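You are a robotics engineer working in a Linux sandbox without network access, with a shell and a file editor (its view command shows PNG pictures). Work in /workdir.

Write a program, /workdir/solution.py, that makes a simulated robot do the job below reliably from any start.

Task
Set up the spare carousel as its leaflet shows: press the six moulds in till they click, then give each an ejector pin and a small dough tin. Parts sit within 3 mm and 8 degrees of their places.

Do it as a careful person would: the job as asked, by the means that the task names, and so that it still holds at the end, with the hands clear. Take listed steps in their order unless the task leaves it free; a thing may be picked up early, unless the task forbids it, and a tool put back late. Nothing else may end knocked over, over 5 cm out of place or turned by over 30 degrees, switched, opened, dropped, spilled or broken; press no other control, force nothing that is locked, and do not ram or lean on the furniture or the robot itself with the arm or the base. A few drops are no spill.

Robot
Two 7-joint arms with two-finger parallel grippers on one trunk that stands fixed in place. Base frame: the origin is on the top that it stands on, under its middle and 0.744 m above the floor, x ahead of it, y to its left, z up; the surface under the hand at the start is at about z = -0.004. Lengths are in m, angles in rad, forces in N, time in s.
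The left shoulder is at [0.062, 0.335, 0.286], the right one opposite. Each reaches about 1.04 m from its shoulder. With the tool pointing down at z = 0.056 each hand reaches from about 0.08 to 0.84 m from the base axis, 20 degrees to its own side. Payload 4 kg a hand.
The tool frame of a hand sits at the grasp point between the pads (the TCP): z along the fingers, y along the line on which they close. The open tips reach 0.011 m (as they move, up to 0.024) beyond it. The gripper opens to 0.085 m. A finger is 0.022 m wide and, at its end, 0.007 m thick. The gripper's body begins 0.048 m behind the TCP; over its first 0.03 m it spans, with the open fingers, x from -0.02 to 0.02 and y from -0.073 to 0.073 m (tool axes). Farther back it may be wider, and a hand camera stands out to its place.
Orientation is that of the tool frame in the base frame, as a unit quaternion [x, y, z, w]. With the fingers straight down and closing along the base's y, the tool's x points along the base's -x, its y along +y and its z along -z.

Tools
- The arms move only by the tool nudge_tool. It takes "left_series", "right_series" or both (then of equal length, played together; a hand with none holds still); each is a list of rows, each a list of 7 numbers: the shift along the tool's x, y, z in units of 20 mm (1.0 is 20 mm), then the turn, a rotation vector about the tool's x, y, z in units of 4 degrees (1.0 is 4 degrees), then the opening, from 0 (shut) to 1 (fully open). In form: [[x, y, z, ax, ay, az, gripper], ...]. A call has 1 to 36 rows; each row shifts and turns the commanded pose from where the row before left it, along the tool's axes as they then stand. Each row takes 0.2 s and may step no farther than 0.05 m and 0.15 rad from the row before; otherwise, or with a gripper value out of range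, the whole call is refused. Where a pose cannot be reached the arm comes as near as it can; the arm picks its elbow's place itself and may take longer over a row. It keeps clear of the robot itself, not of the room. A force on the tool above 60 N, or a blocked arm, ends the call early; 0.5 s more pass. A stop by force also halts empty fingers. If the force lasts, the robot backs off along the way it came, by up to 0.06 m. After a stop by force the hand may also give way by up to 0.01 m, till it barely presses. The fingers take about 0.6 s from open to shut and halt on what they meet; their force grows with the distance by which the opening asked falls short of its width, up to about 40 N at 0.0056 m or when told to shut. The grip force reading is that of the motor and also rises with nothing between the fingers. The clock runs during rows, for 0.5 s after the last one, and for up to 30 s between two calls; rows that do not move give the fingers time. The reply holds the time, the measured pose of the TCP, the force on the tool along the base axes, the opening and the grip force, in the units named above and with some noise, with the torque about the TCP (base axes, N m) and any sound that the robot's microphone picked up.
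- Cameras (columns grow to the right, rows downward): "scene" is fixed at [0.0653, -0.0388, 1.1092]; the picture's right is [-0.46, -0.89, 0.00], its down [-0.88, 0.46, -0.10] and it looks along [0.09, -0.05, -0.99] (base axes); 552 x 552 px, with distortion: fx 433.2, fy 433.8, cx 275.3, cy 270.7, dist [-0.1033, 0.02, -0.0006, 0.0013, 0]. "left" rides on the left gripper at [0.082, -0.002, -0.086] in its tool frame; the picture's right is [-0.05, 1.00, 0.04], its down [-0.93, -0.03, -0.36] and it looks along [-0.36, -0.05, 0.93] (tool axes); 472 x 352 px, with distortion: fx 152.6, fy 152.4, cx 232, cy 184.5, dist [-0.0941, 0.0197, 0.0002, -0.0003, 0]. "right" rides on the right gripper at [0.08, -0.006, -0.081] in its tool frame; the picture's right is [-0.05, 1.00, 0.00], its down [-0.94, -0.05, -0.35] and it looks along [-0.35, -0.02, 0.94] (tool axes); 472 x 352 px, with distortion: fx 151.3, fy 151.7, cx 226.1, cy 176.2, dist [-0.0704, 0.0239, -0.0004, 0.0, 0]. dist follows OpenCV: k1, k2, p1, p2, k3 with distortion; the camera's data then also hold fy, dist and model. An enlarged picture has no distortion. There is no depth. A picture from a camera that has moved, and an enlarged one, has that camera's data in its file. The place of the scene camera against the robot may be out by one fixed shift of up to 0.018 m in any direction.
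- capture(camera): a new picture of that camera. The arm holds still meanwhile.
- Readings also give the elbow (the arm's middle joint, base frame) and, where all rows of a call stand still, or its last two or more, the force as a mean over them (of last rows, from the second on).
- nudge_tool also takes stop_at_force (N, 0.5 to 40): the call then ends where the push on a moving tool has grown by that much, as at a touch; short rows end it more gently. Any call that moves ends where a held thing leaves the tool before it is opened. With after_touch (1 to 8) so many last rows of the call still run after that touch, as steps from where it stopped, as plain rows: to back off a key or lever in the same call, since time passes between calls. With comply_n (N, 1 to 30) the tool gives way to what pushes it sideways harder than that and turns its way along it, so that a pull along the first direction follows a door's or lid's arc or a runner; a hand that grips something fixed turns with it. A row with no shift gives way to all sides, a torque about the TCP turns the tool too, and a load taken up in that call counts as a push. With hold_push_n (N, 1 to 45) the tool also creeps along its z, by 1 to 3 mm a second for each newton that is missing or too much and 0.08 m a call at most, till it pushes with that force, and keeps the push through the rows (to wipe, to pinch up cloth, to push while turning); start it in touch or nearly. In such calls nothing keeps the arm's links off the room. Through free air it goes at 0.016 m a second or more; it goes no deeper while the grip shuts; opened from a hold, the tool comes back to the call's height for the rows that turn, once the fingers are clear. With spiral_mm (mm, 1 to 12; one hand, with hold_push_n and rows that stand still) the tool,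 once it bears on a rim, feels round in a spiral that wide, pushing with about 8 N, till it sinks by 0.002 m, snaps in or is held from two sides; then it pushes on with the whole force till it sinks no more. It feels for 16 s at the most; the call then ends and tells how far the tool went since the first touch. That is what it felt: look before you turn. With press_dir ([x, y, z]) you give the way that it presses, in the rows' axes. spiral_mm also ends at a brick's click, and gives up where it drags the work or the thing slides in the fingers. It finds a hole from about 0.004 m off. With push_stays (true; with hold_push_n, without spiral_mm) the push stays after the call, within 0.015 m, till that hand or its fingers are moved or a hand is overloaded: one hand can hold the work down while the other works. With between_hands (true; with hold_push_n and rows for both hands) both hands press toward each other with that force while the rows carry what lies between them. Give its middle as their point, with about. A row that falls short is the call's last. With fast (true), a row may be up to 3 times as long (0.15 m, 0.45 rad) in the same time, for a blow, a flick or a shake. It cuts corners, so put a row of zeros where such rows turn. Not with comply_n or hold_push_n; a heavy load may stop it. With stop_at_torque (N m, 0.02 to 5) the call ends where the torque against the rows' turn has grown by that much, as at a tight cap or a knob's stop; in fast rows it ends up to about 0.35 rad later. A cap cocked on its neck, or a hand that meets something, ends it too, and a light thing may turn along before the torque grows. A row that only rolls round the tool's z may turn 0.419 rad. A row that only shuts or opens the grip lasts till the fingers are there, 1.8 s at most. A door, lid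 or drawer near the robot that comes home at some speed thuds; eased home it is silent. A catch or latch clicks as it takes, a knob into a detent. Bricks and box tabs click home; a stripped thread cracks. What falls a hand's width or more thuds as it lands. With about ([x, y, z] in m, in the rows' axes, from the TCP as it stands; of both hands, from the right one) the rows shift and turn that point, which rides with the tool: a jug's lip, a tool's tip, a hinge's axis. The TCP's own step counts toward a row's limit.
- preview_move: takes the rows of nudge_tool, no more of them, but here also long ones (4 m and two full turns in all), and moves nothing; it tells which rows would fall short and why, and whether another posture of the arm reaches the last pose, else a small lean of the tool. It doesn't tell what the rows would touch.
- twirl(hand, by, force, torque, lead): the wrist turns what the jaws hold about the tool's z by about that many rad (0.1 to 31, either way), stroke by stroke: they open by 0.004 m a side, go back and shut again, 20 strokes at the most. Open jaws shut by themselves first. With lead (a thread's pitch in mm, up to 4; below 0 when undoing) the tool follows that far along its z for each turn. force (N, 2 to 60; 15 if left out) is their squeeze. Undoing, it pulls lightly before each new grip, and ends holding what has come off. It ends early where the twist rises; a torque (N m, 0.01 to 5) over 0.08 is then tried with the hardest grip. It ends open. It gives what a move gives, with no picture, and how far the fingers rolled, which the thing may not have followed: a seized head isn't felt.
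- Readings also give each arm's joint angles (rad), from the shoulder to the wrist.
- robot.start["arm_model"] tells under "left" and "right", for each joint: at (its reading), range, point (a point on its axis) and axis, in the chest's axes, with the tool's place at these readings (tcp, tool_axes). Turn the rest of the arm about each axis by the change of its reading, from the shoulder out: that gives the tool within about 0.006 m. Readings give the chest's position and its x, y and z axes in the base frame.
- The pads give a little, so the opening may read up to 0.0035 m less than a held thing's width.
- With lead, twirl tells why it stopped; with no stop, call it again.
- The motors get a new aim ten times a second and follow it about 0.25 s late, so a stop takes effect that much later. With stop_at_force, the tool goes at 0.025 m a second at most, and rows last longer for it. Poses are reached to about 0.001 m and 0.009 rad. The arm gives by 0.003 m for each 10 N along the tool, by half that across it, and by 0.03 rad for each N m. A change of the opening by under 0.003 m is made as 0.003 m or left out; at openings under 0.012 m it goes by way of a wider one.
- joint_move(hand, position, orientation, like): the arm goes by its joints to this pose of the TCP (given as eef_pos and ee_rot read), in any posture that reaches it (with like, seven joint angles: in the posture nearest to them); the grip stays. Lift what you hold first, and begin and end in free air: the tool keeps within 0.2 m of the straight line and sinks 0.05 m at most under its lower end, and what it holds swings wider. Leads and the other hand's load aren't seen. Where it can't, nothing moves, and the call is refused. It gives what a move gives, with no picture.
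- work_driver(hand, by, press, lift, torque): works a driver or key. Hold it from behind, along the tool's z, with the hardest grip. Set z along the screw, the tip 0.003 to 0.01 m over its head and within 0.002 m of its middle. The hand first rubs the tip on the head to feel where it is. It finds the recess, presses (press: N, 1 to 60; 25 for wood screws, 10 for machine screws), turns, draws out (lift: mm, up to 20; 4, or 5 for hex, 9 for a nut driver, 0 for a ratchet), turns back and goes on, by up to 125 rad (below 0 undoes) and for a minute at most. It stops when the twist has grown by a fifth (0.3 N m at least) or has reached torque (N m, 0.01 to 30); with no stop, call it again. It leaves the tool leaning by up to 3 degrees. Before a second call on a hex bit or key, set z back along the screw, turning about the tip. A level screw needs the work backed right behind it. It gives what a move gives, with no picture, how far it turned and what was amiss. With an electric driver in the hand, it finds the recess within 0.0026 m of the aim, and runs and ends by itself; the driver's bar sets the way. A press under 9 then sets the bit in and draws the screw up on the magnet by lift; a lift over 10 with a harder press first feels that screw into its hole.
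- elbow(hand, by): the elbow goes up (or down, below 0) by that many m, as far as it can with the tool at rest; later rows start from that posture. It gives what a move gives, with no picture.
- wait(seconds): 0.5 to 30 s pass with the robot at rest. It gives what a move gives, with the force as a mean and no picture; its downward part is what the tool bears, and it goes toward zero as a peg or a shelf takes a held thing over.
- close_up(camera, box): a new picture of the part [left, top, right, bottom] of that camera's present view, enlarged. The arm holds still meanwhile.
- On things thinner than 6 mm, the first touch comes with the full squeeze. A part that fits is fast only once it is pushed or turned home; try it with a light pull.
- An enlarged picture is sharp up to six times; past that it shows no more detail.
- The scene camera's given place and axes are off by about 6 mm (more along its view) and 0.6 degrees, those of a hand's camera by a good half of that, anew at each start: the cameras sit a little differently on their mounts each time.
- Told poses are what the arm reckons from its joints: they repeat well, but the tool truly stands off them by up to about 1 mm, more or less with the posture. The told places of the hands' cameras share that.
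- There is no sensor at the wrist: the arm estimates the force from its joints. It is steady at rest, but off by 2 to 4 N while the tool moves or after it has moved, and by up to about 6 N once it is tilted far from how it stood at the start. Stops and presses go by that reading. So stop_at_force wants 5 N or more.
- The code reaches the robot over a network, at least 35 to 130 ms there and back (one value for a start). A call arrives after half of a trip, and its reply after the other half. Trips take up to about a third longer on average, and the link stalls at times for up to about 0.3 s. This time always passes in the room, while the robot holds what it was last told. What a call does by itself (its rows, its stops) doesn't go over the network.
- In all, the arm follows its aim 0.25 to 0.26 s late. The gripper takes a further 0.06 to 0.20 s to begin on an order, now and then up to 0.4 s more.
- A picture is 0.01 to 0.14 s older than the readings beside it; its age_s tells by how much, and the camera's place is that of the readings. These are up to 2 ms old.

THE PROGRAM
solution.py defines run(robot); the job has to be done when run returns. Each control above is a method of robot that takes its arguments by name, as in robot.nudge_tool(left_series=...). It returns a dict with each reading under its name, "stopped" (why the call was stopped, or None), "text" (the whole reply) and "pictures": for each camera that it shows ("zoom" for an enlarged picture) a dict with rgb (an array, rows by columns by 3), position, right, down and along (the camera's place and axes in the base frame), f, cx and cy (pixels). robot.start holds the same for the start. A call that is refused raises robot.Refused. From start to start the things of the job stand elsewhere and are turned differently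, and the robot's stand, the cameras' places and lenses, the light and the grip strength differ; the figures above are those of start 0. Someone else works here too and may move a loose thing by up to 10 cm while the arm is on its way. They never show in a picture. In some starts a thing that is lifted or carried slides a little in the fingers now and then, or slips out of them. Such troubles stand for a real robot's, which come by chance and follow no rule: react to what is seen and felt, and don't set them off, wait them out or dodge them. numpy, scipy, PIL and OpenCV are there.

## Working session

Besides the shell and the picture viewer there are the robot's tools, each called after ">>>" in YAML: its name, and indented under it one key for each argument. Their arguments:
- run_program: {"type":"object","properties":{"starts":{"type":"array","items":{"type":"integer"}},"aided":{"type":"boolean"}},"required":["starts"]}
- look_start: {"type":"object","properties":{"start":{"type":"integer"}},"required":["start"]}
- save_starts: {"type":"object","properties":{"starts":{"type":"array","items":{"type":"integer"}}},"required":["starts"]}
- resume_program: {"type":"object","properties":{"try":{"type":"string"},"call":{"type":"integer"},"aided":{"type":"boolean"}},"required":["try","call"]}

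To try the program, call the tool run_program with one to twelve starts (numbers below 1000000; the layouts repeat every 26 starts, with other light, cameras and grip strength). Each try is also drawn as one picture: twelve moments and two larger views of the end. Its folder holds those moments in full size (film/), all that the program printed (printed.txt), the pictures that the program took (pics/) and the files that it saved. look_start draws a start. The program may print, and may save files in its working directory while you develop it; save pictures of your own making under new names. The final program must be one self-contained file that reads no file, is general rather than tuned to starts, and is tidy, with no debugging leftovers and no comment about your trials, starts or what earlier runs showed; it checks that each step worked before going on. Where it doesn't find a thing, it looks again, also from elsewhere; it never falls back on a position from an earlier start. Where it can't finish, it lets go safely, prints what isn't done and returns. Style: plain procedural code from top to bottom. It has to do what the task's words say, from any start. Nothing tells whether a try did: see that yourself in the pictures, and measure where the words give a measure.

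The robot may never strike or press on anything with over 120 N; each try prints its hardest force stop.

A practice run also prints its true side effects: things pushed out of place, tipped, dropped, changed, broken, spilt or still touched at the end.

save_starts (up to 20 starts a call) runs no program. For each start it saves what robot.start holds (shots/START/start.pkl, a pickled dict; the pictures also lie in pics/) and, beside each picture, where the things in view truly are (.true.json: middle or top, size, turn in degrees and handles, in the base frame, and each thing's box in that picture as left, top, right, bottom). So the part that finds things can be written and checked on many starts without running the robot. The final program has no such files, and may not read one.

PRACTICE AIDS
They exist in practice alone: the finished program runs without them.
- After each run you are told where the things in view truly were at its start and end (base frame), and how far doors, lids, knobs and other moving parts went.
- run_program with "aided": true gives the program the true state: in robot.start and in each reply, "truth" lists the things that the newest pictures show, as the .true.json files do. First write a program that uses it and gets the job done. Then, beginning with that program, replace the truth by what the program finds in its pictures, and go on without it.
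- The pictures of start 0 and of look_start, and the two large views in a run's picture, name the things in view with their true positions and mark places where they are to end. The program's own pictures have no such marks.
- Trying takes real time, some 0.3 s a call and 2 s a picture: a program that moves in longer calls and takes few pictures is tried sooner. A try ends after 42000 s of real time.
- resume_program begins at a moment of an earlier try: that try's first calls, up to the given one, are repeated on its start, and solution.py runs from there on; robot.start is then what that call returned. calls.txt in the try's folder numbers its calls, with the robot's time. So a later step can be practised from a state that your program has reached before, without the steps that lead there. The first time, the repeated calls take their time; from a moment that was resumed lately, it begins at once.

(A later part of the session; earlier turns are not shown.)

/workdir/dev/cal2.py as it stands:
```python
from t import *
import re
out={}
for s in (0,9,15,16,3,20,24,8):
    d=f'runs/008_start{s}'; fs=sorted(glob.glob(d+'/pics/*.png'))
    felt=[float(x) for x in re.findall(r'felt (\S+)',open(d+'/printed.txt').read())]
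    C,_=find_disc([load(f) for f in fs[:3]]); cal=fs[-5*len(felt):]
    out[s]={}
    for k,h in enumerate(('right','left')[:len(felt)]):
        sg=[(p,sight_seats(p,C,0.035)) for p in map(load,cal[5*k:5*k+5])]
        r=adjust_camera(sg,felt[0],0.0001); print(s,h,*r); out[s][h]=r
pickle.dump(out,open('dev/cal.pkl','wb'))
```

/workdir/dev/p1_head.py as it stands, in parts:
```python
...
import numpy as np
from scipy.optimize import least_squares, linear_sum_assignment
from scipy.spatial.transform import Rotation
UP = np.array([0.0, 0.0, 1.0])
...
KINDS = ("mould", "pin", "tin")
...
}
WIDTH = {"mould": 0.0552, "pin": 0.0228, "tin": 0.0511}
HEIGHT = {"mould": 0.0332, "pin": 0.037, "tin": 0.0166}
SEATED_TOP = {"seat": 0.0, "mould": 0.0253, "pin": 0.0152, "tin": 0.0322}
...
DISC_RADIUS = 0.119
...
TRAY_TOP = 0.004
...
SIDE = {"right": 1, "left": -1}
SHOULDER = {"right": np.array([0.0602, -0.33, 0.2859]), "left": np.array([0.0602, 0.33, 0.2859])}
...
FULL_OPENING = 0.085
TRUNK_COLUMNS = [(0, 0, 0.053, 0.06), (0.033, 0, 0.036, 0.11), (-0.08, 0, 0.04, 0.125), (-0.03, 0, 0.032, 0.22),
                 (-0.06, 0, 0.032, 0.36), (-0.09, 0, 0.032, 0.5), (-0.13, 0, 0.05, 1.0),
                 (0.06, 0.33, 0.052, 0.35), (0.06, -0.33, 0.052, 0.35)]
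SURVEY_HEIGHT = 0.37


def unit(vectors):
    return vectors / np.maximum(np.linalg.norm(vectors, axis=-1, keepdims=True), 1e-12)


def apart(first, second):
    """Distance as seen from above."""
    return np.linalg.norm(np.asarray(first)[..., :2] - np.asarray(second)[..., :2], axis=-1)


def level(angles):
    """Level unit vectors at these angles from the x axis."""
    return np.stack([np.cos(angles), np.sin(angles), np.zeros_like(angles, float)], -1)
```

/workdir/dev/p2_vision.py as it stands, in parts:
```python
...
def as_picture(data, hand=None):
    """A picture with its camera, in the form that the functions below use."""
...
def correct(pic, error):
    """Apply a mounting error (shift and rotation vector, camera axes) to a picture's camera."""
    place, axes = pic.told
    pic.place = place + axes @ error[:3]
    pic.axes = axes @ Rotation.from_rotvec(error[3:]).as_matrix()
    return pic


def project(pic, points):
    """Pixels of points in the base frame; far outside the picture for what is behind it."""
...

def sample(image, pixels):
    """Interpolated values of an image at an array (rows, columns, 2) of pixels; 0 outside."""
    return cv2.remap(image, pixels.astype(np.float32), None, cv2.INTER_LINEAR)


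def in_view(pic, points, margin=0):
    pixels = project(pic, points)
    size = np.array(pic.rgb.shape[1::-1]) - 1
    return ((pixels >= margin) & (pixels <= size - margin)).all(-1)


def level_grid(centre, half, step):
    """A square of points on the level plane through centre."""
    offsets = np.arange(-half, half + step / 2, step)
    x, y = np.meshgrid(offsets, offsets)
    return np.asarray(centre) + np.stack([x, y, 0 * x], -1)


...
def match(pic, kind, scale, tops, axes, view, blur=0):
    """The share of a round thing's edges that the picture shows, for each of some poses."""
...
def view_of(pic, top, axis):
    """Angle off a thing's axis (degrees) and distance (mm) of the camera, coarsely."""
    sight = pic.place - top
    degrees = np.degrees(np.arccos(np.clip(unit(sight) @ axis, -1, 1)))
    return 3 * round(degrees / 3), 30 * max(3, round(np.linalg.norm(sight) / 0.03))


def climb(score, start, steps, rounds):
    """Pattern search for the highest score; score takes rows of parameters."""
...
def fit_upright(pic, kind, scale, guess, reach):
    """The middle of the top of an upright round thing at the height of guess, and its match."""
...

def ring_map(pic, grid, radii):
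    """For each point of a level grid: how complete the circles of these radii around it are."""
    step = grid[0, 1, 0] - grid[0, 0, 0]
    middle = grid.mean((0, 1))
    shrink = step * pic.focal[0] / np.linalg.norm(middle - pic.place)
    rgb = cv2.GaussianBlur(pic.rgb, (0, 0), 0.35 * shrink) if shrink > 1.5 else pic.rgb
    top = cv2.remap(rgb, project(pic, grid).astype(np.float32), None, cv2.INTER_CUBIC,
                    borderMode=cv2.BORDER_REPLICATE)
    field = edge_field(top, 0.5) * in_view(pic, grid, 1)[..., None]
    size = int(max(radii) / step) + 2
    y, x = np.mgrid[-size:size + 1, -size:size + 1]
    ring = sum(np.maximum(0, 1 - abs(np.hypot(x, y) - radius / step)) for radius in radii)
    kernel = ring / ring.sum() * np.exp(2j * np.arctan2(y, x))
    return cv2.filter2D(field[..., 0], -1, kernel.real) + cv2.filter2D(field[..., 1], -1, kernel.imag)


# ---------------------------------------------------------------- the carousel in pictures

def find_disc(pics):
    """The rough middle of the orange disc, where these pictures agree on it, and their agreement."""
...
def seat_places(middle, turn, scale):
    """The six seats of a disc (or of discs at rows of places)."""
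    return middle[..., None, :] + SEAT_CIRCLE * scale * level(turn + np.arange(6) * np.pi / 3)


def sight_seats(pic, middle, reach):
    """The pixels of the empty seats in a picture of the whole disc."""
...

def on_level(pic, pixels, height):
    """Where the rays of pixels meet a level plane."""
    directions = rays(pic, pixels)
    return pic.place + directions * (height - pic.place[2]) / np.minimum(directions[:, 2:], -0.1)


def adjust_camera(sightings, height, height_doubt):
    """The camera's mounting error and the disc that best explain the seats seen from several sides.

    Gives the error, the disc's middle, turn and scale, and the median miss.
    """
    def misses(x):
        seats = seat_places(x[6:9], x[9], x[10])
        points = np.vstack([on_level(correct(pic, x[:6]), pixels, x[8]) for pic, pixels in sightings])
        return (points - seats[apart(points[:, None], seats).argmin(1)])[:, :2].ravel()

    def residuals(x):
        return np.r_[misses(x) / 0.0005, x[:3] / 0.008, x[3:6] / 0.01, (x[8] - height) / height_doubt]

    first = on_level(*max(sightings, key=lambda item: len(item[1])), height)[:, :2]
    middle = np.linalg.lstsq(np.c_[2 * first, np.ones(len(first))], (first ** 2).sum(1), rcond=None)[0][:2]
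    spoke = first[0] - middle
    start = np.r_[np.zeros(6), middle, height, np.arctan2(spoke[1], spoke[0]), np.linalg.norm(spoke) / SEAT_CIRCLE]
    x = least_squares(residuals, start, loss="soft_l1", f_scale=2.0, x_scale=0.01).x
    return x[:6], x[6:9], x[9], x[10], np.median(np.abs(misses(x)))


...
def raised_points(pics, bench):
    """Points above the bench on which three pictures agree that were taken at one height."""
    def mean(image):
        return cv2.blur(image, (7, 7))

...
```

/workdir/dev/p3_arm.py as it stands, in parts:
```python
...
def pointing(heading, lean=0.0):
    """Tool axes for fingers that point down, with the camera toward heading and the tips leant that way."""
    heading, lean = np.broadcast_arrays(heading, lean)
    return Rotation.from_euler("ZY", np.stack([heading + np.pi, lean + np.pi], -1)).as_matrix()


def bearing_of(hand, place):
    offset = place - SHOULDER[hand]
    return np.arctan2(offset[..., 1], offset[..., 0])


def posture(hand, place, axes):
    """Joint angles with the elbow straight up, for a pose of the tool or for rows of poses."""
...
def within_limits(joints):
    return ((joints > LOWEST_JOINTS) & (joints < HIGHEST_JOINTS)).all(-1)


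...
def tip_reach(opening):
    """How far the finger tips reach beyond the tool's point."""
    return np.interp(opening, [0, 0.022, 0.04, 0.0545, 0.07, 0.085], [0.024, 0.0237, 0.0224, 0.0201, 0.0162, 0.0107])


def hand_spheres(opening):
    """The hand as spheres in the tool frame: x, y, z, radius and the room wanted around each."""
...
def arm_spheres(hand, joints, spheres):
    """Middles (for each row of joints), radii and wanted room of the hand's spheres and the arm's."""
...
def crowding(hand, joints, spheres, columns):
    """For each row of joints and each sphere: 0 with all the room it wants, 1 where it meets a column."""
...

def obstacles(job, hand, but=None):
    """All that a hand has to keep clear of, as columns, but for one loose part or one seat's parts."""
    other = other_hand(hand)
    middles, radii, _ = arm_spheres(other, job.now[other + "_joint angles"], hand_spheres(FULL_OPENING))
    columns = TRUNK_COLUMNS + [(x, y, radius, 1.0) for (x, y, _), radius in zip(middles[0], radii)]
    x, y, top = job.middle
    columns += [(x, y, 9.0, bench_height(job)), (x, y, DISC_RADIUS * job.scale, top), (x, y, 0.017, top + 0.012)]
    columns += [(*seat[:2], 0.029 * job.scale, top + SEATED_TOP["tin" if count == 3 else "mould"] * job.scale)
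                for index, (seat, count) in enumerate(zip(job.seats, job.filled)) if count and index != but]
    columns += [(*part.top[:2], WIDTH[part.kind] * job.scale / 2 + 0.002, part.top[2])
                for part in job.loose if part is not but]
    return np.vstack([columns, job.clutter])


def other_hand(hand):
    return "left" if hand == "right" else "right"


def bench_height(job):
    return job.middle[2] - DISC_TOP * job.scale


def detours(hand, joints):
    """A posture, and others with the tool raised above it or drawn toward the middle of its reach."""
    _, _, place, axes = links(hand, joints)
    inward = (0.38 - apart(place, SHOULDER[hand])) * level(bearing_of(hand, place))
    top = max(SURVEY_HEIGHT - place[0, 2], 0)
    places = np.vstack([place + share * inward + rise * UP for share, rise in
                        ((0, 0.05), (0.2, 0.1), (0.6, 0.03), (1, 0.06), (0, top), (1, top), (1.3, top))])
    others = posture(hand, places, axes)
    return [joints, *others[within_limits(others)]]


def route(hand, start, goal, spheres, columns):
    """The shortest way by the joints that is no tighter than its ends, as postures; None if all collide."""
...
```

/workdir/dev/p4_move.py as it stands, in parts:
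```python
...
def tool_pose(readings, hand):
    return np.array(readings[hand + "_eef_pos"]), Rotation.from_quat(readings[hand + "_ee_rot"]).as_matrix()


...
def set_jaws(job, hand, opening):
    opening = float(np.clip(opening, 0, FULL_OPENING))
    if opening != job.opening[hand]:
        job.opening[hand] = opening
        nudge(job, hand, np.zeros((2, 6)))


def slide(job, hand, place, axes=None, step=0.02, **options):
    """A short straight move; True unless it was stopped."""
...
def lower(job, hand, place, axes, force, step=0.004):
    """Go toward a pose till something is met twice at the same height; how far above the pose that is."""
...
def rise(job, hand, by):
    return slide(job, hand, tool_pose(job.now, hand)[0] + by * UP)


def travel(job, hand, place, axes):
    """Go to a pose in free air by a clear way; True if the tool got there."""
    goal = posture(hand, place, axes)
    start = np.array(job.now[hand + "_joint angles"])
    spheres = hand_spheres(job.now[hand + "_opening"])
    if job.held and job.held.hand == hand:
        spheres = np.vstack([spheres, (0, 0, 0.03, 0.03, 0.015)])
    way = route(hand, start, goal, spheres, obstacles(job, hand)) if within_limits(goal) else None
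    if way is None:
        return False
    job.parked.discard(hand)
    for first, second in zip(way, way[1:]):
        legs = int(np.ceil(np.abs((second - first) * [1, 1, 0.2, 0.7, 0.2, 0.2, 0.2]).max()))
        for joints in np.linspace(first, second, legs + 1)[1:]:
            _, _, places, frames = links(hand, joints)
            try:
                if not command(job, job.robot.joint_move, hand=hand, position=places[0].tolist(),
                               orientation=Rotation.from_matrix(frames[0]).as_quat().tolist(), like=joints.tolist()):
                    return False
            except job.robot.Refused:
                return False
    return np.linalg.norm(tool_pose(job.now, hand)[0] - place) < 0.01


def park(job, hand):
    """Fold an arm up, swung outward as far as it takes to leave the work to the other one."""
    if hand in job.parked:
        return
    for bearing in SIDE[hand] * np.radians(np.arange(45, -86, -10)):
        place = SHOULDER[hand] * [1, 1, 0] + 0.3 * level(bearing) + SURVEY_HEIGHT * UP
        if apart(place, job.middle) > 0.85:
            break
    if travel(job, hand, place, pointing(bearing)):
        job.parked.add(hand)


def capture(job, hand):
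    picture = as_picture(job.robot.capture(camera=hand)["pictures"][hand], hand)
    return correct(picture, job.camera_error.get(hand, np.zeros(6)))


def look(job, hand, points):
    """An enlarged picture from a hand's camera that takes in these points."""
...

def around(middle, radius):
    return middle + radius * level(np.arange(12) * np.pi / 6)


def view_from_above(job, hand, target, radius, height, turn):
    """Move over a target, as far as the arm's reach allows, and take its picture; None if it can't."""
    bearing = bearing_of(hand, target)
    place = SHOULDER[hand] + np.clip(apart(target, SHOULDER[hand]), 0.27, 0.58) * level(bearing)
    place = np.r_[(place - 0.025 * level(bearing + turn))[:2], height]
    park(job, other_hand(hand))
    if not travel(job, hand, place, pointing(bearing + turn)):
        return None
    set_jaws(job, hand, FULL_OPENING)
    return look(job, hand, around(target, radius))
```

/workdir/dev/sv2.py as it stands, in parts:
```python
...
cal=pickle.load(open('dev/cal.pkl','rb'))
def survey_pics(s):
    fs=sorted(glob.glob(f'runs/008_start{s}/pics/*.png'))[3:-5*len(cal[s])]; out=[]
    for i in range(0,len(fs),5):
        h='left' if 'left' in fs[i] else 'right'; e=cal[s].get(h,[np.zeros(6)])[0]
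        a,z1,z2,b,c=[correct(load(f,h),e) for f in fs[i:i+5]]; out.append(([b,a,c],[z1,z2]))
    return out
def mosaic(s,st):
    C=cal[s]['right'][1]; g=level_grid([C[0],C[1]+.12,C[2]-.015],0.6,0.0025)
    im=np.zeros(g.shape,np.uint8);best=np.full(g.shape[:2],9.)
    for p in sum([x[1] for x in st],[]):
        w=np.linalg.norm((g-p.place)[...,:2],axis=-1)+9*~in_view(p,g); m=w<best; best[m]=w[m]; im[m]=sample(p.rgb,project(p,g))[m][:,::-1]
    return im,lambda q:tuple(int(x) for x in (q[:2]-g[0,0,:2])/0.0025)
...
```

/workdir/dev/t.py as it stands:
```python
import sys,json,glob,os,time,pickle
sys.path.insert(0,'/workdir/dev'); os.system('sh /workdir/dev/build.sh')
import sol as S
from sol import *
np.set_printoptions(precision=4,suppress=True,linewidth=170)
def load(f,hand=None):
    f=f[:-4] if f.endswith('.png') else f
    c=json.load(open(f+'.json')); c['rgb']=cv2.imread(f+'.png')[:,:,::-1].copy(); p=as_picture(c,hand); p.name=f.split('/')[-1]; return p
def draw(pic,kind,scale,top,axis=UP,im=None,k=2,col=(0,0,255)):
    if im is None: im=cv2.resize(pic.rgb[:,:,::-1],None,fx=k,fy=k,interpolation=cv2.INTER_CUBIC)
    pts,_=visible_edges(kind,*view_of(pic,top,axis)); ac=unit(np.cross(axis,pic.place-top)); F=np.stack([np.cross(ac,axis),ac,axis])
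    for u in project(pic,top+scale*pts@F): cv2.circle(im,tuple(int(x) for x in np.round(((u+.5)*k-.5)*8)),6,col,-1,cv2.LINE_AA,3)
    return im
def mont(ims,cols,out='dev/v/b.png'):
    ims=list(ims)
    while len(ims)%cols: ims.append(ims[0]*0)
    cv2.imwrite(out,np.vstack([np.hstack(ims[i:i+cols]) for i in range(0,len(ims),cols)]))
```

View /workdir/dev/v/b.png

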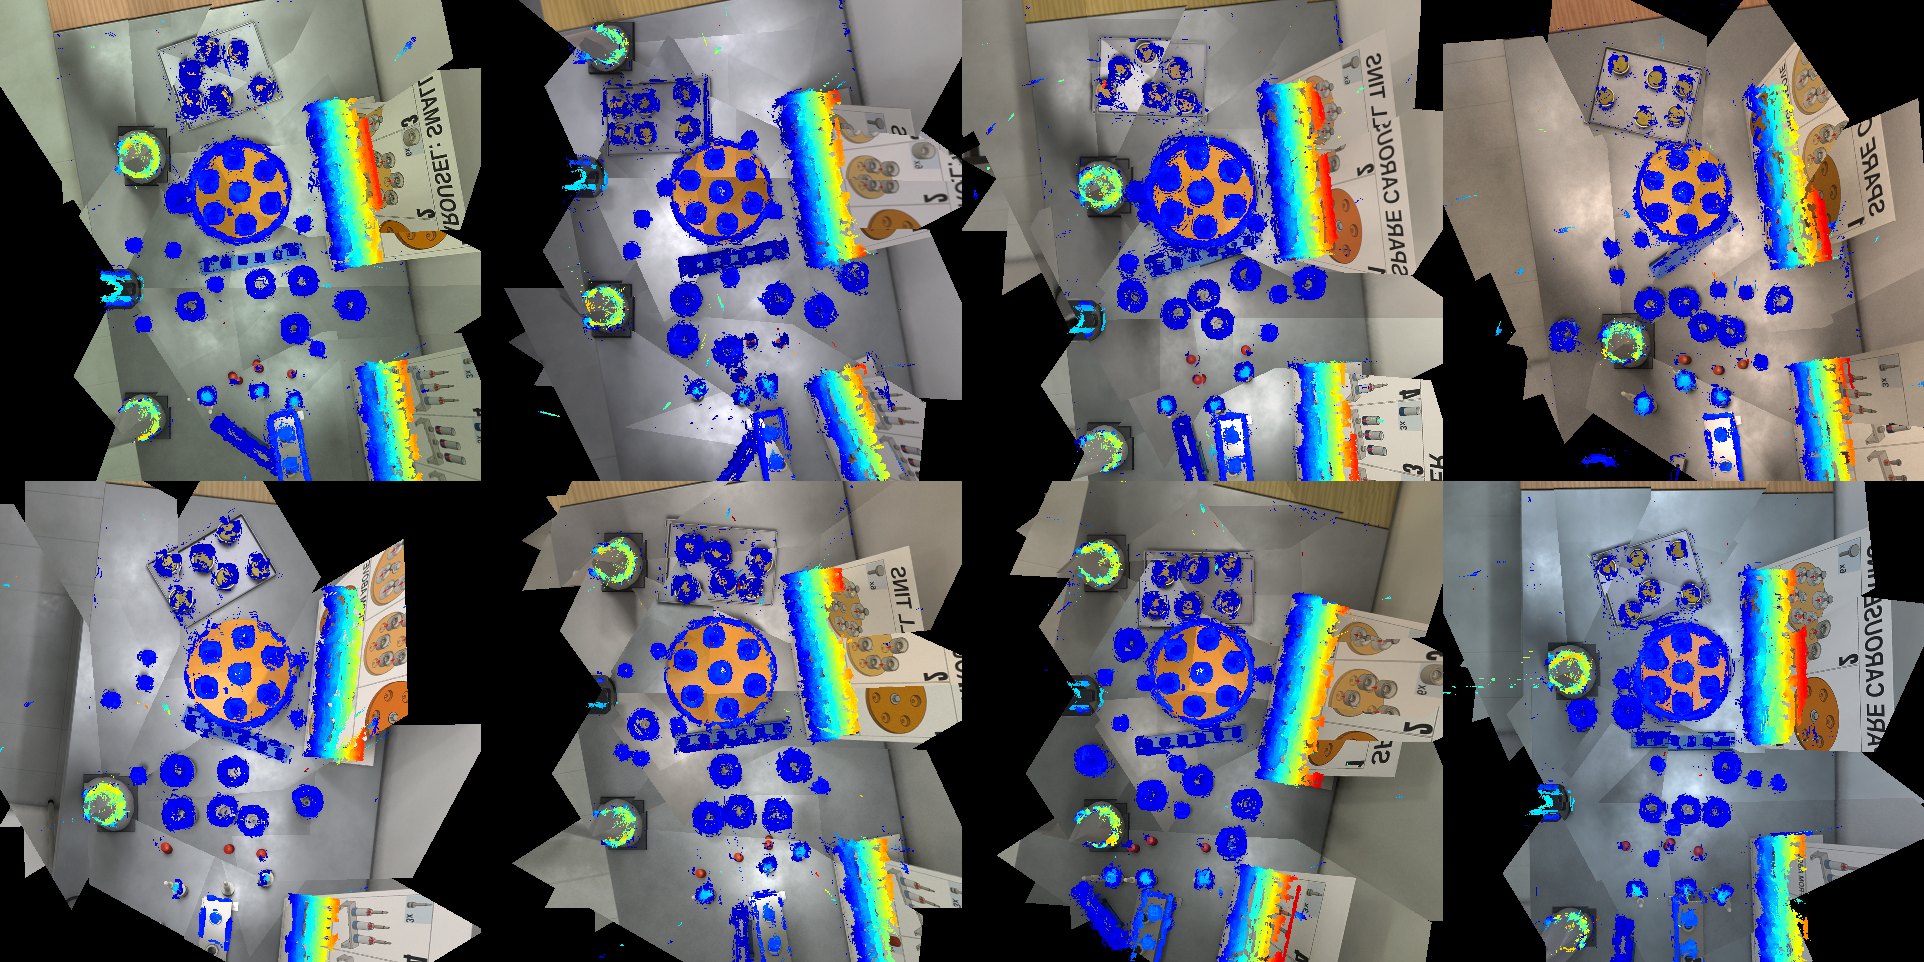

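```bash
cd /workdir && python3 - <<'E'
s=open('dev/p2_vision.py').read()
# move on_level up
a=s.index('def on_level'); b=s.index('def adjust_camera'); ol=s[a:b]; s=s[:a]+s[b:]
s=s.replace('def sample(image',ol+'def sample(image')
s=s.replace('''def ring_map(''','''def fit_pose(pic, kind, scale, tops, axes):
    """Top, axis and match of a round thing that is near one of these poses."""
    def poses(rows):
        return top + rows[..., :3] @ shifts, unit(axis + rows[..., 3:] @ tilts)

    tops, axes = np.broadcast_arrays(np.atleast_2d(tops), np.atleast_2d(axes))
    rough = match(pic, kind, scale, tops, axes, view_of(pic, tops.mean(0), unit(axes.mean(0))), 2)
    found = []
    for index in np.argsort(-rough)[:4]:
        top, axis = tops[index], axes[index]
        for blur, step in ((2, 2.0), (0, 1.0)):
            sight, view = top - pic.place, view_of(pic, top, axis)
            across = unit(np.cross(axis, sight + 1e-7))
            shifts = np.array([across * np.linalg.norm(sight), np.cross(across, sight), 4 * sight]) / pic.focal[0]
            tilts = 0.02 * np.array([across, np.cross(across, axis)])
            best, share = climb(lambda rows: match(pic, kind, scale, *poses(rows), view, blur),
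                                np.zeros(5), [step] * 5, 2 if blur else 3)
            top, axis = poses(best)
        found.append((top, axis, share))
    return max(found, key=lambda item: item[2])


def ring_map(''')
s=s.replace('''# ---------------------------------------------------------------- the carousel in pictures''','''def right_colour(pic, kind, top):
    """Dough is yellow; moulds and pins are grey, and the head of a pin is plain."""
    face = np.float32(sample(pic.rgb, project(pic, level_grid(top, 0.24 * WIDTH[kind], 0.001)))).reshape(-1, 3)
    red, green, blue = colour = np.median(face, 0)
    if kind == "tin":
        return blue < 0.7 * green and 0.5 * red < green < 1.15 * red
    return colour.min() > 0.62 * colour.max() and (kind == "mould" or face.std(0).mean() < 0.1 * colour.mean())


def upright_parts(pic, kind, scale, height):
    """All upright parts of a kind, with their tops at this height, that a picture shows."""
    size = np.array(pic.rgb.shape[1::-1])
    middle, *corners = on_level(pic, size * np.array([(0.5, 0.5), (0, 0), (0, 1), (1, 0), (1, 1)]), height)
    grid = level_grid(middle, min(np.abs(corners - middle).max(), 0.3), 0.0012)
    rings = ring_map(pic, grid, scale * np.array(RIM_RADII[kind]))
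    guesses = grid[(rings == cv2.dilate(rings, np.ones((15, 15)))) & (rings > 0.3)]
    fits = [fit_upright(pic, kind, scale, guess, 0.003) for guess in guesses
            if in_view(pic, around(guess, WIDTH[kind] / 2)).all() and right_colour(pic, kind, guess)]
    return [SimpleNamespace(kind=kind, top=top, axis=UP, share=share) for top, share in fits if share > 0.38]


# ---------------------------------------------------------------- the carousel in pictures''')
s+='''

def cloud_columns(clouds):
    """Thin columns up to those points of some clouds that are dense, or that a second cloud confirms."""
    cell, low, shape = 0.01, np.array([-0.3, -1.5, -0.05]), (150, 300, 45)
    bounds = np.c_[low, low + cell * np.array(shape)]
    nearby = np.array([uniform_filter(np.float32(np.histogramdd(cloud, shape, bounds)[0]), 3) * 27 for cloud in clouds])
    real = ((nearby > 7.5).sum(0) >= 2) | (nearby.sum(0) > 250)
    points = np.vstack(clouds)
    points = points[((points > bounds[:, 0]) & (points < bounds[:, 1])).all(1)]
    cells = ((points - low) / cell).astype(int)
    points, cells = points[real[tuple(cells.T)]], cells[real[tuple(cells.T)]]
    keys = cells[:, 0] * shape[1] + cells[:, 1]
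    order = np.argsort(keys)
    groups = np.split(points[order], np.flatnonzero(np.diff(keys[order])) + 1)
    return np.reshape([(*group[:, :2].mean(0), 0.003, np.quantile(group[:, 2], 0.8))
                       for group in groups if len(group) >= 6], (-1, 4))
'''
open('dev/p2_vision.py','w').write(s)

s=open('dev/p1_head.py').read()
s=s.replace('from scipy.optimize','from scipy.ndimage import uniform_filter\nfrom scipy.optimize')
s=s.replace('WIDTH = {','RIM_RADII = {"mould": (0.0237, 0.0275), "pin": (0.0112,), "tin": (0.0232, 0.0256)}\nWIDTH = {',1)
s=s.replace('''SURVEY_HEIGHT = 0.37
''','''SURVEY_HEIGHT = 0.37

# Grips: how far under its top a part is pinched, how far the finger tips reach past that,
# and by how much the jaws are asked to shut beyond its width.
PINCH = {"mould": 0.0075, "pin": 0.0025, "tin": 0.0005}
BITE = {"mould": 0.0055, "pin": 0.006, "tin": 0.005}
SQUEEZE = {"mould": 0.012, "pin": 0.008, "tin": 0.003}
JAW_ROOM = 0.015
LEANS = np.radians([0, -12, 12, -22, 22, -32, 32])
LIFT = 0.1
''')
s+='''

def around(middle, radius):
    """Twelve points on a level circle."""
    return middle + radius * level(np.arange(12) * np.pi / 6)
'''
open('dev/p1_head.py','w').write(s)

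s=open('dev/p4_move.py').read()
a=s.index('def around'); b=s.index('def view_from_above'); s=s[:a]+s[b:]
a=s.index('def park('); b=s.index('def capture')
s=s[:a]+'''def park(job, hand):
    if hand not in job.parked and travel(job, hand, *parking_pose(job, hand)):
        job.parked.add(hand)


'''+s[b:]
s=s.replace('''    way = route(hand, start, goal, spheres, obstacles(job, hand)) if''','''    columns = obstacles(job, hand, job.now[other_hand(hand) + "_joint angles"])
    way = route(hand, start, goal, spheres, columns) if''')
a=s.index('def view_from_above')
s=s[:a]+'''def view_from_above(job, hand, target, radius, height, turn, aside=0.0):
    """Move over a target, as far as the arm's reach allows, and take its picture; None if it can't."""
    heading = bearing_of(hand, target) + turn
    wish = target - 0.025 * level(heading) + aside * level(heading + np.pi / 2)
    out = np.clip(apart(wish, SHOULDER[hand]), 0.27, 0.58) * level(bearing_of(hand, wish))
    park(job, other_hand(hand))
    if not travel(job, hand, SHOULDER[hand] * [1, 1, 0] + out + height * UP, pointing(heading)):
        return None
    set_jaws(job, hand, FULL_OPENING)
    return look(job, hand, around(target, radius))
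'''
open('dev/p4_move.py','w').write(s)

s=open('dev/p3_arm.py').read()
s=s.replace('def obstacles(job, hand, but=None):','def obstacles(job, hand, other_joints, but=None):')
s=s.replace('''    other = other_hand(hand)
    middles, radii, _ = arm_spheres(other, job.now[other + "_joint angles"], hand_spheres(FULL_OPENING))''','''    middles, radii, _ = arm_spheres(other_hand(hand), other_joints, hand_spheres(FULL_OPENING))''')
s=s.replace('''def detours(''','''def parking_pose(job, hand):
    """An arm folded up, and swung outward as far as it takes to leave the work to the other one."""
    for bearing in SIDE[hand] * np.radians(np.arange(45, -86, -10)):
        place = SHOULDER[hand] * [1, 1, 0] + 0.3 * level(bearing) + SURVEY_HEIGHT * UP
        if apart(place, job.middle) > 0.85:
            break
    return place, pointing(bearing)


def detours(''')
open('dev/p3_arm.py','w').write(s)
E
cat > dev/p5_survey.py <<'E'


# ---------------------------------------------------------------- getting to know the bench

def raise_hands(job):
    """Bring both hands above all that stands on the bench, and in from the wall."""
    for hand in SIDE:
        place, _ = tool_pose(job.now, hand)
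        place[2] = SURVEY_HEIGHT
        slide(job, hand, place)
        slide(job, hand, place - max(apart(place, SHOULDER[hand]) - 0.42, 0) * level(bearing_of(hand, place)))


def stations(job, bearings):
    """Places high over the work from which to look: hand, bearing from its shoulder, and place."""
    for hand, degrees in product(("left", "right"), bearings):
        bearing = SIDE[hand] * np.radians(degrees)
        place = SHOULDER[hand] * [1, 1, 0] + 0.38 * level(bearing) + SURVEY_HEIGHT * UP
        if apart(place, job.middle) < 0.66:
            yield hand, bearing, place


def tiles(job, hand, bearing, place):
    """Two enlarged pictures of the bench under a station."""
    under = np.r_[place[:2], job.middle[2]]
    return [look(job, hand, around(under + out * level(bearing), 0.19)) for out in (-0.13, 0.2)]


def survey(job):
    """Pictures of the whole work place: sets of three for depth, and enlarged ones for the parts."""
    triples, enlarged = [], []
    for hand, bearing, place in stations(job, (60, 30, 0, -30, -60, -90, -120)):
        park(job, other_hand(hand))
        heading = bearing + SIDE[hand] * np.pi / 2
        if travel(job, hand, place + 0.045 * level(bearing), pointing(heading)):
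            enlarged += tiles(job, hand, bearing, place)
            outer = capture(job, hand)
            slide(job, hand, place)
            middle = capture(job, hand)
            slide(job, hand, place - 0.045 * level(heading))
            triples.append([middle, outer, capture(job, hand)])
    return triples, enlarged


def map_clutter(job, triples):
    """Columns for all that stands on the bench, and for the wall behind the leaflets."""
    columns = cloud_columns([raised_points(triple, bench_height(job)) for triple in triples])
    from_robot = apart(columns[:, None], np.array(TRUNK_COLUMNS)).min(1)
    job.clutter = columns[from_robot > 0.09]
    tall = columns[(from_robot > 0.25) & (columns[:, 3] > 0.2)]
    if len(tall) > 30:
        slope, offset = np.polyfit(tall[:, 1], tall[:, 0], 1)
        behind = [offset + 0.02, 0] + 50 * unit(np.array([1, -slope]))
        job.clutter = np.vstack([job.clutter, (*behind, 50, 2.0)])


def clear_clutter(job, top, radius):
    """Drop the columns that only stand for a thing that is known by itself."""
    job.clutter = job.clutter[(apart(job.clutter, top) > radius + 0.022) | (job.clutter[:, 3] > top[2] + 0.03)]


def feel_disc(job, hand):
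    """The height of the disc, by a light touch between its seats; None if that fails."""
    between = (job.seats + np.roll(job.seats, 1, 0)) / 2
    spot = min(job.middle + 0.65 * (between - job.middle), key=lambda spot: abs(apart(spot, SHOULDER[hand]) - 0.4))
    axes = pointing(bearing_of(hand, spot) - 1.7)
    place = spot + tip_reach(0) * UP
    set_jaws(job, hand, 0)
    if not travel(job, hand, place + 0.04 * UP, axes):
        return None
    slide(job, hand, place + 0.018 * UP, axes, 0.005, stop_at_force=6)
    above = lower(job, hand, place - 0.02 * UP, axes, 5, 0.001) - 0.02
    rise(job, hand, 0.08)
    return spot[2] + above if abs(above) < 0.018 else None


def calibrate(job, hand):
    """Find how a hand's camera is mounted from views of the empty seats; the first hand also measures the disc."""
    sightings = []
    for height, turn, aside in ((0.22, 1.7, 0), (SURVEY_HEIGHT, 0.7, 0.12), (0.22, 0, 0),
                                (SURVEY_HEIGHT, -0.7, -0.12), (0.22, -1.7, 0)):
        picture = view_from_above(job, hand, job.middle, 0.135, height, turn, aside)
        pixels = sight_seats(picture, job.middle, 0.035) if picture else []
        if len(pixels) >= 3:
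            sightings.append((picture, pixels))
    if len(sightings) < 3:
        return False
    if job.camera_error:
        job.camera_error[hand] = adjust_camera(sightings, job.middle[2], 0.0001)[0]
        return True
    _, job.middle, turn, job.scale = adjust_camera(sightings, job.middle[2], 0.01)
    job.seats = seat_places(job.middle, turn, job.scale)
    clear_clutter(job, job.middle, DISC_RADIUS * job.scale)
    height = feel_disc(job, hand)
    if height is None:
        return False
    job.camera_error[hand], job.middle, turn, job.scale = adjust_camera(sightings, height, 0.0001)
    job.seats = seat_places(job.middle, turn, job.scale)
    return True


def remember(job, part):
    """Enter a part in the list of loose parts, unless it is only a detail of something else."""
    near = [other for other in job.loose
            if apart(other.top, part.top) < 0.4 * (WIDTH[other.kind] + WIDTH[part.kind])]
    buried = (apart(job.clutter, part.top) < 0.012) & (job.clutter[:, 3] > part.top[2] + 0.03)
    if buried.sum() > 1 or any((other.kind != "pin", other.share) > (part.kind != "pin", part.share) for other in near):
        return
    job.loose = [other for other in job.loose if not any(other is old for old in near)] + [part]
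    clear_clutter(job, part.top, WIDTH[part.kind] * job.scale / 2)


def forget(job, part):
    job.loose = [other for other in job.loose if other is not part]


def behind_carousel(job, picture, point):
    """Whether the line of sight to a point passes through the carousel or the parts on it."""
    pixel = project(picture, point)
    return any(apart(on_level(picture, pixel, job.middle[2] + above)[0], job.middle) < share * DISC_RADIUS * job.scale
               for above, share in ((0, 1.0), (SEATED_TOP["mould"] * any(job.filled), 0.95)))


def notice(job, picture):
    """Remember the parts that a picture shows standing on the bench or the tray."""
    for kind in KINDS[min(job.filled):]:
        height = bench_height(job) + (HEIGHT[kind] + TRAY_TOP * (kind == "tin")) * job.scale
        for part in upright_parts(picture, kind, job.scale, height):
            if not behind_carousel(job, picture, part.top):
                remember(job, part)


def explore(job):
    """Find the carousel, the things around it and the loose parts; False if the carousel isn't found."""
    job.middle, _ = find_disc([as_picture(picture) for picture in job.robot.start["pictures"].values()])
    raise_hands(job)
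    triples, enlarged = survey(job)
    map_clutter(job, triples)
    for hand in sorted(SIDE, key=lambda hand: apart(job.middle, SHOULDER[hand])):
        if apart(job.middle, SHOULDER[hand]) < 0.78 and not calibrate(job, hand):
            calibrate(job, hand)
    for picture in enlarged:
        notice(job, correct(picture, job.camera_error.get(picture.hand, np.zeros(6))))
    return bool(job.camera_error)
E
cat > dev/p6_plan.py <<'E'


# ---------------------------------------------------------------- choosing grips

def grip_place(job, kind, top, axis, axes):
    """Where the tool stands when it pinches a part."""
    return top - PINCH[kind] * axis - (tip_reach(WIDTH[kind] * job.scale) - BITE[kind]) * axes[..., 2]


def seated_top(job, kind, seat):
    return job.seats[seat] + SEATED_TOP[kind] * job.scale * UP


def best_heading(job, hand, kind, top, axis, lean, columns):
    """Cost and tool axes of the roomiest way to hold a part at this pose with this lean against its axis."""
    if axis[2] > 0.97:
        axes = pointing(np.arange(36) * np.pi / 18, lean)
    else:
        foot, slant = np.arctan2(-axis[1], -axis[0]), np.arccos(axis[2])
        axes = pointing(foot + np.array([0, np.pi]), lean + np.array([slant, -slant]))
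    places = grip_place(job, kind, top, axis, axes)
    joints, above = posture(hand, places, axes), posture(hand, places + LIFT * UP, axes)
    usable = within_limits(joints) & within_limits(above) & (abs(joints - above)[:, 4] < 0.8)
    if not usable.any():
        return np.inf, None
    places, axes, joints = places[usable], axes[usable], joints[usable]
    tight = crowding(hand, joints, hand_spheres(WIDTH[kind] * job.scale + JAW_ROOM), columns)
    cost = (tight ** 2).sum(1) + 0.02 * joints[:, 6] ** 2 + 0.1 * joints[:, 4] ** 2 + 4 * (joints[:, 3] - 2.42).clip(0)
    for failed_hand, failed_place, failed_axes in job.failed:
        alike = (apart(places, failed_place) < 0.02) & (np.abs(axes - failed_axes).max((1, 2)) < 0.35)
        cost += 2.0 * alike * (failed_hand == hand)
    cost[tight.max(1) > 1] = np.inf
    return cost.min(), axes[cost.argmin()]


def choose(job, kind):
    """The part, seat, hand and tool axes to go on with, so that the other parts find seats too; or None."""
    parts = [part for part in job.loose if part.kind == kind]
    seats = [seat for seat in range(6) if job.filled[seat] == KINDS.index(kind)]
    costs, plans = np.full((len(parts), len(seats)), 100.0), {}
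    for lean, hand in product(LEANS, job.camera_error):
        parked = posture(other_hand(hand), *parking_pose(job, other_hand(hand)))
        takes = [best_heading(job, hand, kind, part.top, part.axis, lean, obstacles(job, hand, parked, part))
                 for part in parts]
        puts = [best_heading(job, hand, kind, seated_top(job, kind, seat), UP, lean, obstacles(job, hand, parked, seat))
                for seat in seats]
        for row, column in np.ndindex(costs.shape):
            cost = takes[row][0] + puts[column][0] + 2 * lean ** 2 + 0.5 * abs(lean) + 0.4 * (hand in job.parked)
            if cost < costs[row, column]:
                costs[row, column] = cost
                plans[row, column] = SimpleNamespace(hand=hand, part=parts[row], seat=seats[column], lean=lean,
                                                     take_axes=takes[row][1], put_axes=puts[column][1], cost=cost)
    costs += np.reshape([4 * max(0.55 - part.share, 0) for part in parts], (-1, 1))
    pairs = [pair for pair in zip(*linear_sum_assignment(costs)) if pair in plans]
    return plans[min(pairs, key=lambda pair: costs[pair])] if pairs else None
E
sed -i 's/    return x\[:6\], x\[6:9\], x\[9\], x\[10\], np.median(np.abs(misses(x)))/    return x[:6], x[6:9], x[9], x[10]/; s/    Gives the error, the disc.s middle, turn and scale, and the median miss./    Gives the error and the middle, turn and scale of the disc./' dev/p2_vision.py
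sed -i 's/r=adjust_camera(sg,felt\[0\],0.0001);/r=(*adjust_camera(sg,felt[0],0.0001),0);/' dev/cal2.py; python3 dev/cal2.py
cat > dev/sv3.py <<'E'
from sv2 import *
clouds=pickle.load(open('dev/clouds.pkl','rb')); ims=[]; jobs={}
for s in cal:
    st=survey_pics(s); _,C,turn,sc,_=cal[s]['right']; t0=time.time()
    job=SimpleNamespace(middle=C,scale=sc,seats=seat_places(C,turn,sc),filled=[0]*6,loose=[],failed=[],parked={'left'},camera_error={h:cal[s][h][0] for h in cal[s]})
    it=iter(clouds[s]); S.raised_points=lambda *a:next(it)
    map_clutter(job,[x[0] for x in st]); clear_clutter(job,C,DISC_RADIUS*sc); t1=time.time()
    for p in sum([x[1] for x in st],[]): notice(job,p)
    print(s,len(job.clutter),'%.1f %.1f'%(t1-t0,time.time()-t1),{k:sorted([int(p.share*100) for p in job.loose if p.kind==k])[::-1] for k in KINDS})
    im,px=mosaic(s,st); cm=cv2.applyColorMap(np.uint8([range(256)]),cv2.COLORMAP_JET)[0]
    for q in job.clutter: cv2.circle(im,px(q),1,tuple(int(x) for x in cm[int(min(255,max(0,q[3]/.3*255)))]),-1)
    w=job.clutter[-1]
    for y in np.arange(-1.3,1,.01): cv2.circle(im,px(np.array([w[0]-np.sqrt(2500-(y-w[1])**2),y])),0,(255,255,255))
    for p in job.loose: cv2.circle(im,px(p.top),int(WIDTH[p.kind]*200)+3,{'mould':(0,0,255),'pin':(255,0,255),'tin':(0,255,0)}[p.kind],1)
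    ims.append(im); jobs[s]=job
mont(ims,4); pickle.dump(jobs,open('dev/jobs.pkl','wb'))
E
python3 dev/sv3.py
```

```text
0 right [ 0.0034  0.0002  0.0046 -0.0028 -0.001   0.0009] [ 0.3133 -0.2412  0.0405] 0.3470061345304496 1.0003764538434943 0
0 left [-0.0011  0.0014 -0.0052  0.0058  0.0024  0.0006] [ 0.3134 -0.2399  0.0405] 0.3529798102366484 0.9995181376465716 0
9 right [-0.0003 -0.0003 -0.0039 -0.0042  0.0022  0.0009] [0.3553 0.0366 0.0368] 0.3361407251033076 1.005094188725694 0
9 left [-0.0005  0.0022 -0.0083 -0.0018 -0.0026 -0.001 ] [0.3556 0.0362 0.0368] 0.3409170655456129 1.0050210775004673 0
15 right [-0.0026  0.0032  0.0004 -0.0024 -0.0012 -0.0014] [ 0.3127 -0.319   0.0408] 0.41646468634500244 1.0900844478003462 0
15 left [-0.0042  0.0018  0.003   0.0041 -0.0024  0.0003] [ 0.312  -0.3184  0.0408] 0.41630309833541346 1.0903576885146433 0
16 right [-0.0021  0.0004  0.0022 -0.0052  0.0015 -0.    ] [ 0.2096 -0.7089  0.0391] 0.3804840147973674 0.9587435463052268 0
3 right [ 0.0036  0.0013  0.0084  0.     -0.0051 -0.0031] [ 0.3986 -0.6604  0.047 ] 0.634845644308113 1.0877176495694723 0
20 right [-0.0024  0.0026  0.0046 -0.002   0.0031  0.0018] [ 0.3274 -0.0533  0.0446] 0.34967187676830536 1.095901139668251 0
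20 left [ 0.0035  0.0026 -0.0063  0.0022 -0.      0.001 ] [ 0.3261 -0.0532  0.0446] 0.3454782317157929 1.097230678308415 0
24 right [-0.0009  0.0005  0.0033 -0.0044  0.0031  0.0022] [ 0.3204 -0.0564  0.0421] 0.7427990822756263 1.0390619600745048 0
24 left [ 0.0032  0.0005 -0.0013  0.0009  0.0011 -0.0001] [ 0.3201 -0.056   0.0421] 0.7360832823366151 1.0388127069030524 0
8 right [ 0.0023 -0.0009  0.0054 -0.0029  0.0008  0.0008] [ 0.3454 -0.3261  0.0424] 0.5132589224759547 0.9581514367581373 0
0 1453 0.8 12.9 {'mould': [62, 59, 57, 57, 57, 56], 'pin': [82, 82, 74, 70, 65, 61, 48, 46, 45], 'tin': [68, 68, 67, 67, 65, 57]}
9 1371 0.7 13.0 {'mould': [60, 59, 58, 55, 55, 52], 'pin': [81, 79, 79, 77, 76, 60, 53, 51, 50, 43, 42, 40, 39], 'tin': [69, 67, 67, 65, 65, 64]}
15 1814 1.0 13.8 {'mould': [62, 60, 60, 57, 56, 54], 'pin': [81, 80, 77, 75, 69, 68, 45, 42, 40], 'tin': [69, 66, 63, 63, 63, 56]}
16 977 0.5 8.2 {'mould': [61, 61, 60, 60, 56, 56], 'pin': [73, 72, 64, 62, 60, 59, 45], 'tin': [60, 59, 54, 54, 53, 50]}
3 546 0.3 8.2 {'mould': [63, 63, 61, 57, 56, 56], 'pin': [71, 68, 67, 65, 62, 61, 45, 43, 39], 'tin': [77, 60, 57, 56, 51, 50]}
20 1282 0.8 12.9 {'mould': [62, 61, 60, 60, 60, 60], 'pin': [78, 76, 71, 69, 66, 54, 52, 45, 43, 39], 'tin': [75, 73, 73, 70, 69, 67]}
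24 1466 0.9 13.0 {'mould': [67, 65, 64, 63, 62, 59], 'pin': [81, 81, 78, 78, 75, 62, 45, 44], 'tin': [75, 73, 73, 72, 70, 70]}
8 1358 0.8 14.4 {'mould': [62, 61, 58, 57, 57, 50], 'pin': [75, 72, 71, 64, 63, 60, 56, 41, 39], 'tin': [74, 72, 63, 60, 59, 58]}
```

View /workdir/dev/v/b.png

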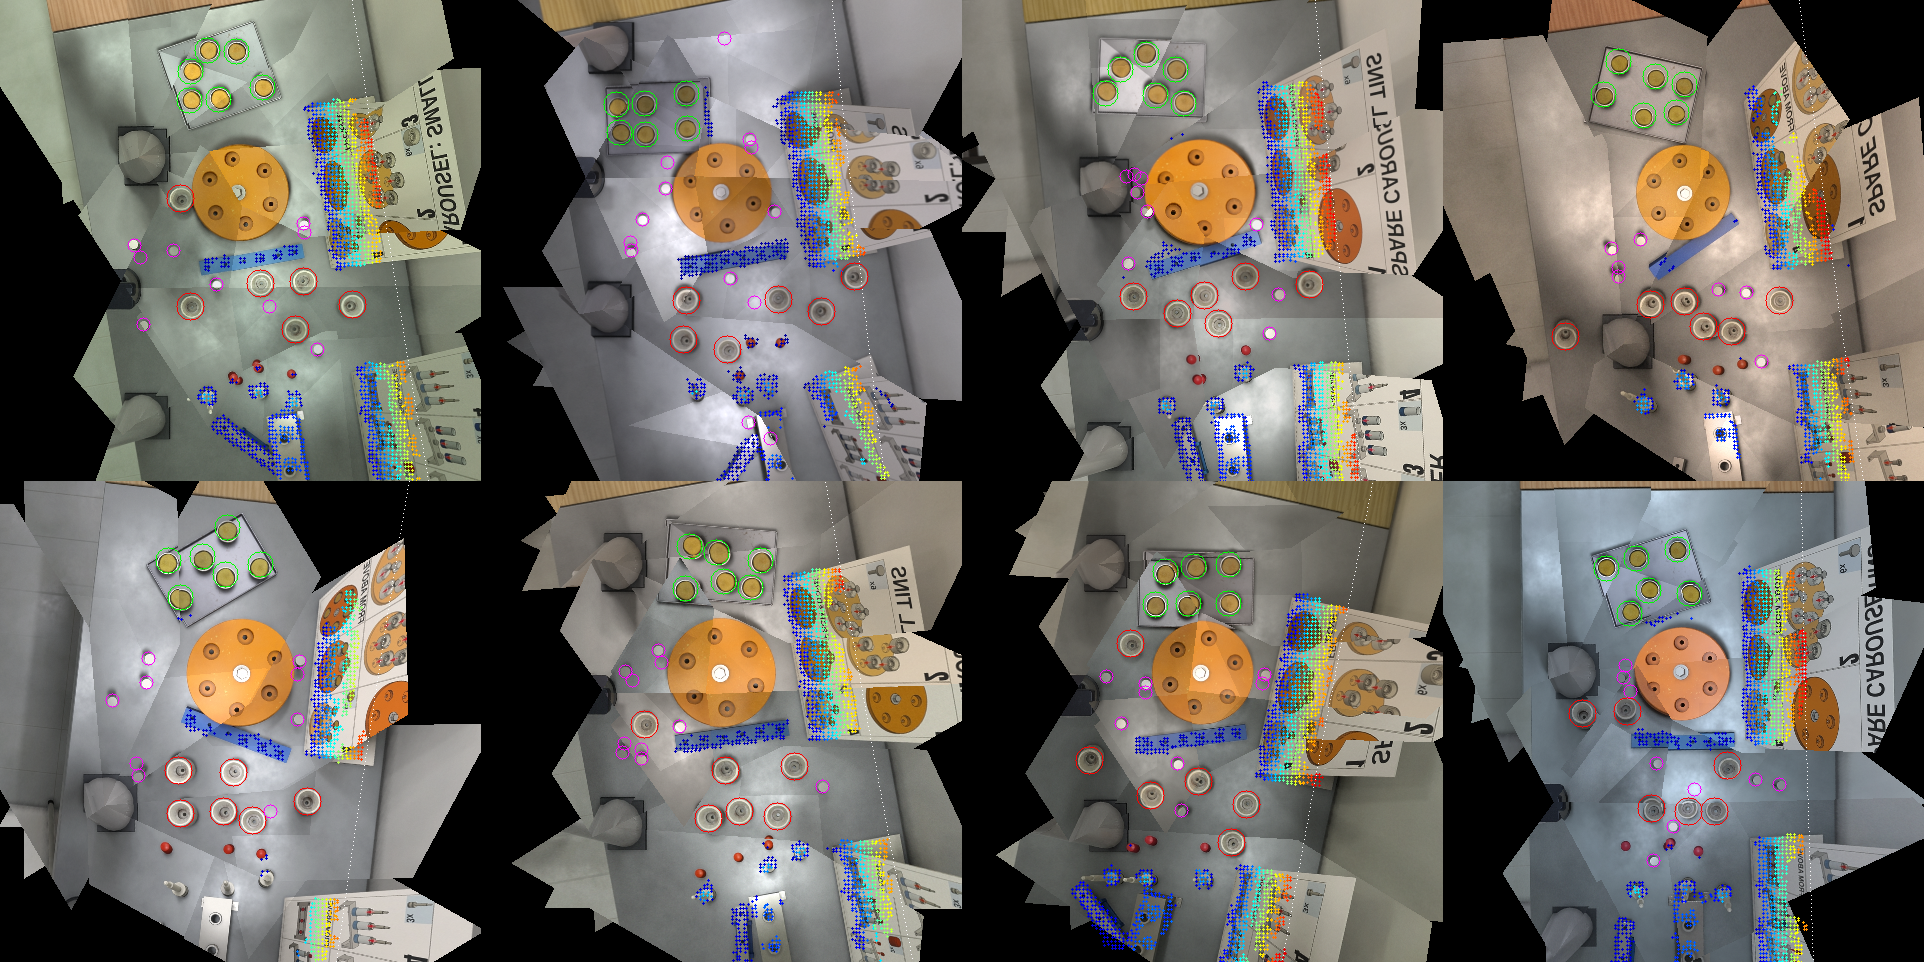

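```bash
cd /workdir && cat > dev/sv4.py <<'E'
from sv2 import *
def truth(s,name):
    T=set()
    for k in range(s,130,26):
        for f in glob.glob(f'shots/{k}/pics/*.true.json'):
            T|={tuple(t['centre']) for t in json.load(open(f))['things'] if t['name'].endswith(name)}
    return np.array(list(T))
R=[]
for s in cal:
    st=survey_pics(s); _,C,turn,sc,_=cal[s]['right']; T=truth(s,' pin')
    job=pickle.load(open('dev/jobs.pkl','rb'))[s]; big=np.array([p.top for p in job.loose if p.kind!='pin'])
    for p in sum([x[1] for x in st],[]):
        for part in upright_parts(p,'pin',sc,bench_height(job)+.037*sc):
            if behind_carousel(job,p,part.top) or apart(big,part.top).min()<.03: continue
            d=apart(T,part.top); v=view_of(p,part.top,UP)
            g=np.float32(p.rgb.mean(-1)); ring=sample(g,project(p,around(part.top,.016*sc))[None])[0]; face=sample(g,project(p,around(part.top,.005))[None]).mean()
            R.append((s,d.argmin(),d.min(),part.share,part.share-match(p,'pin',sc,part.top,UP,v,2)[0],face/np.median(ring)))
R=np.array(R); tr=R[:,2]<.004; np.save('dev/pins.npy',R)
print(tr.sum(),(~tr).sum(),'err',np.quantile(R[tr,2],[.5,.9,1]))
for c in (3,4,5): print(np.quantile(R[tr,c],[0,.02,.05,.1,.25,.5]),np.quantile(R[~tr,c],[.5,.75,.9,.95,.98,1]))
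print(R[~tr][np.argsort(-R[~tr,4])[:10]])
print(np.sort([R[tr&(R[:,0]==s)&(R[:,1]==i),4].max(initial=0) for s in cal for i in range(6)])[:10])
E
python3 dev/sv4.py
```

```text
159 55 err [0.001  0.002  0.0029]
[0.4313 0.4788 0.4974 0.5478 0.5843 0.6453] [0.4511 0.5199 0.5913 0.6954 0.7449 0.7505]
[0.2597 0.2762 0.2809 0.2895 0.3271 0.3653] [0.1371 0.1764 0.336  0.3956 0.4186 0.4216]
[1.0654 1.096  1.134  1.1709 1.2545 1.3755] [1.0673 1.1668 1.2992 1.3387 1.3896 1.4035]
[[8.     1.     0.0088 0.7472 0.4216 1.4035]
 [8.     1.     0.0085 0.7505 0.4196 1.3916]
 [8.     5.     0.0077 0.7182 0.407  1.3269]
 [8.     5.     0.0078 0.6856 0.3907 1.3661]
 [8.     1.     0.0083 0.5872 0.3464 1.3017]
 [8.     1.     0.0082 0.5941 0.3428 1.2954]
 [8.     3.     0.0088 0.5779 0.3257 1.1898]
 [8.     0.     0.0084 0.5374 0.31   1.1491]
 [8.     4.     0.0091 0.5769 0.3098 1.1971]
 [8.     0.     0.0087 0.5962 0.3029 1.2308]]
[0.     0.2879 0.2899 0.2974 0.3026 0.3324 0.3474 0.3498 0.3514 0.3564]
```

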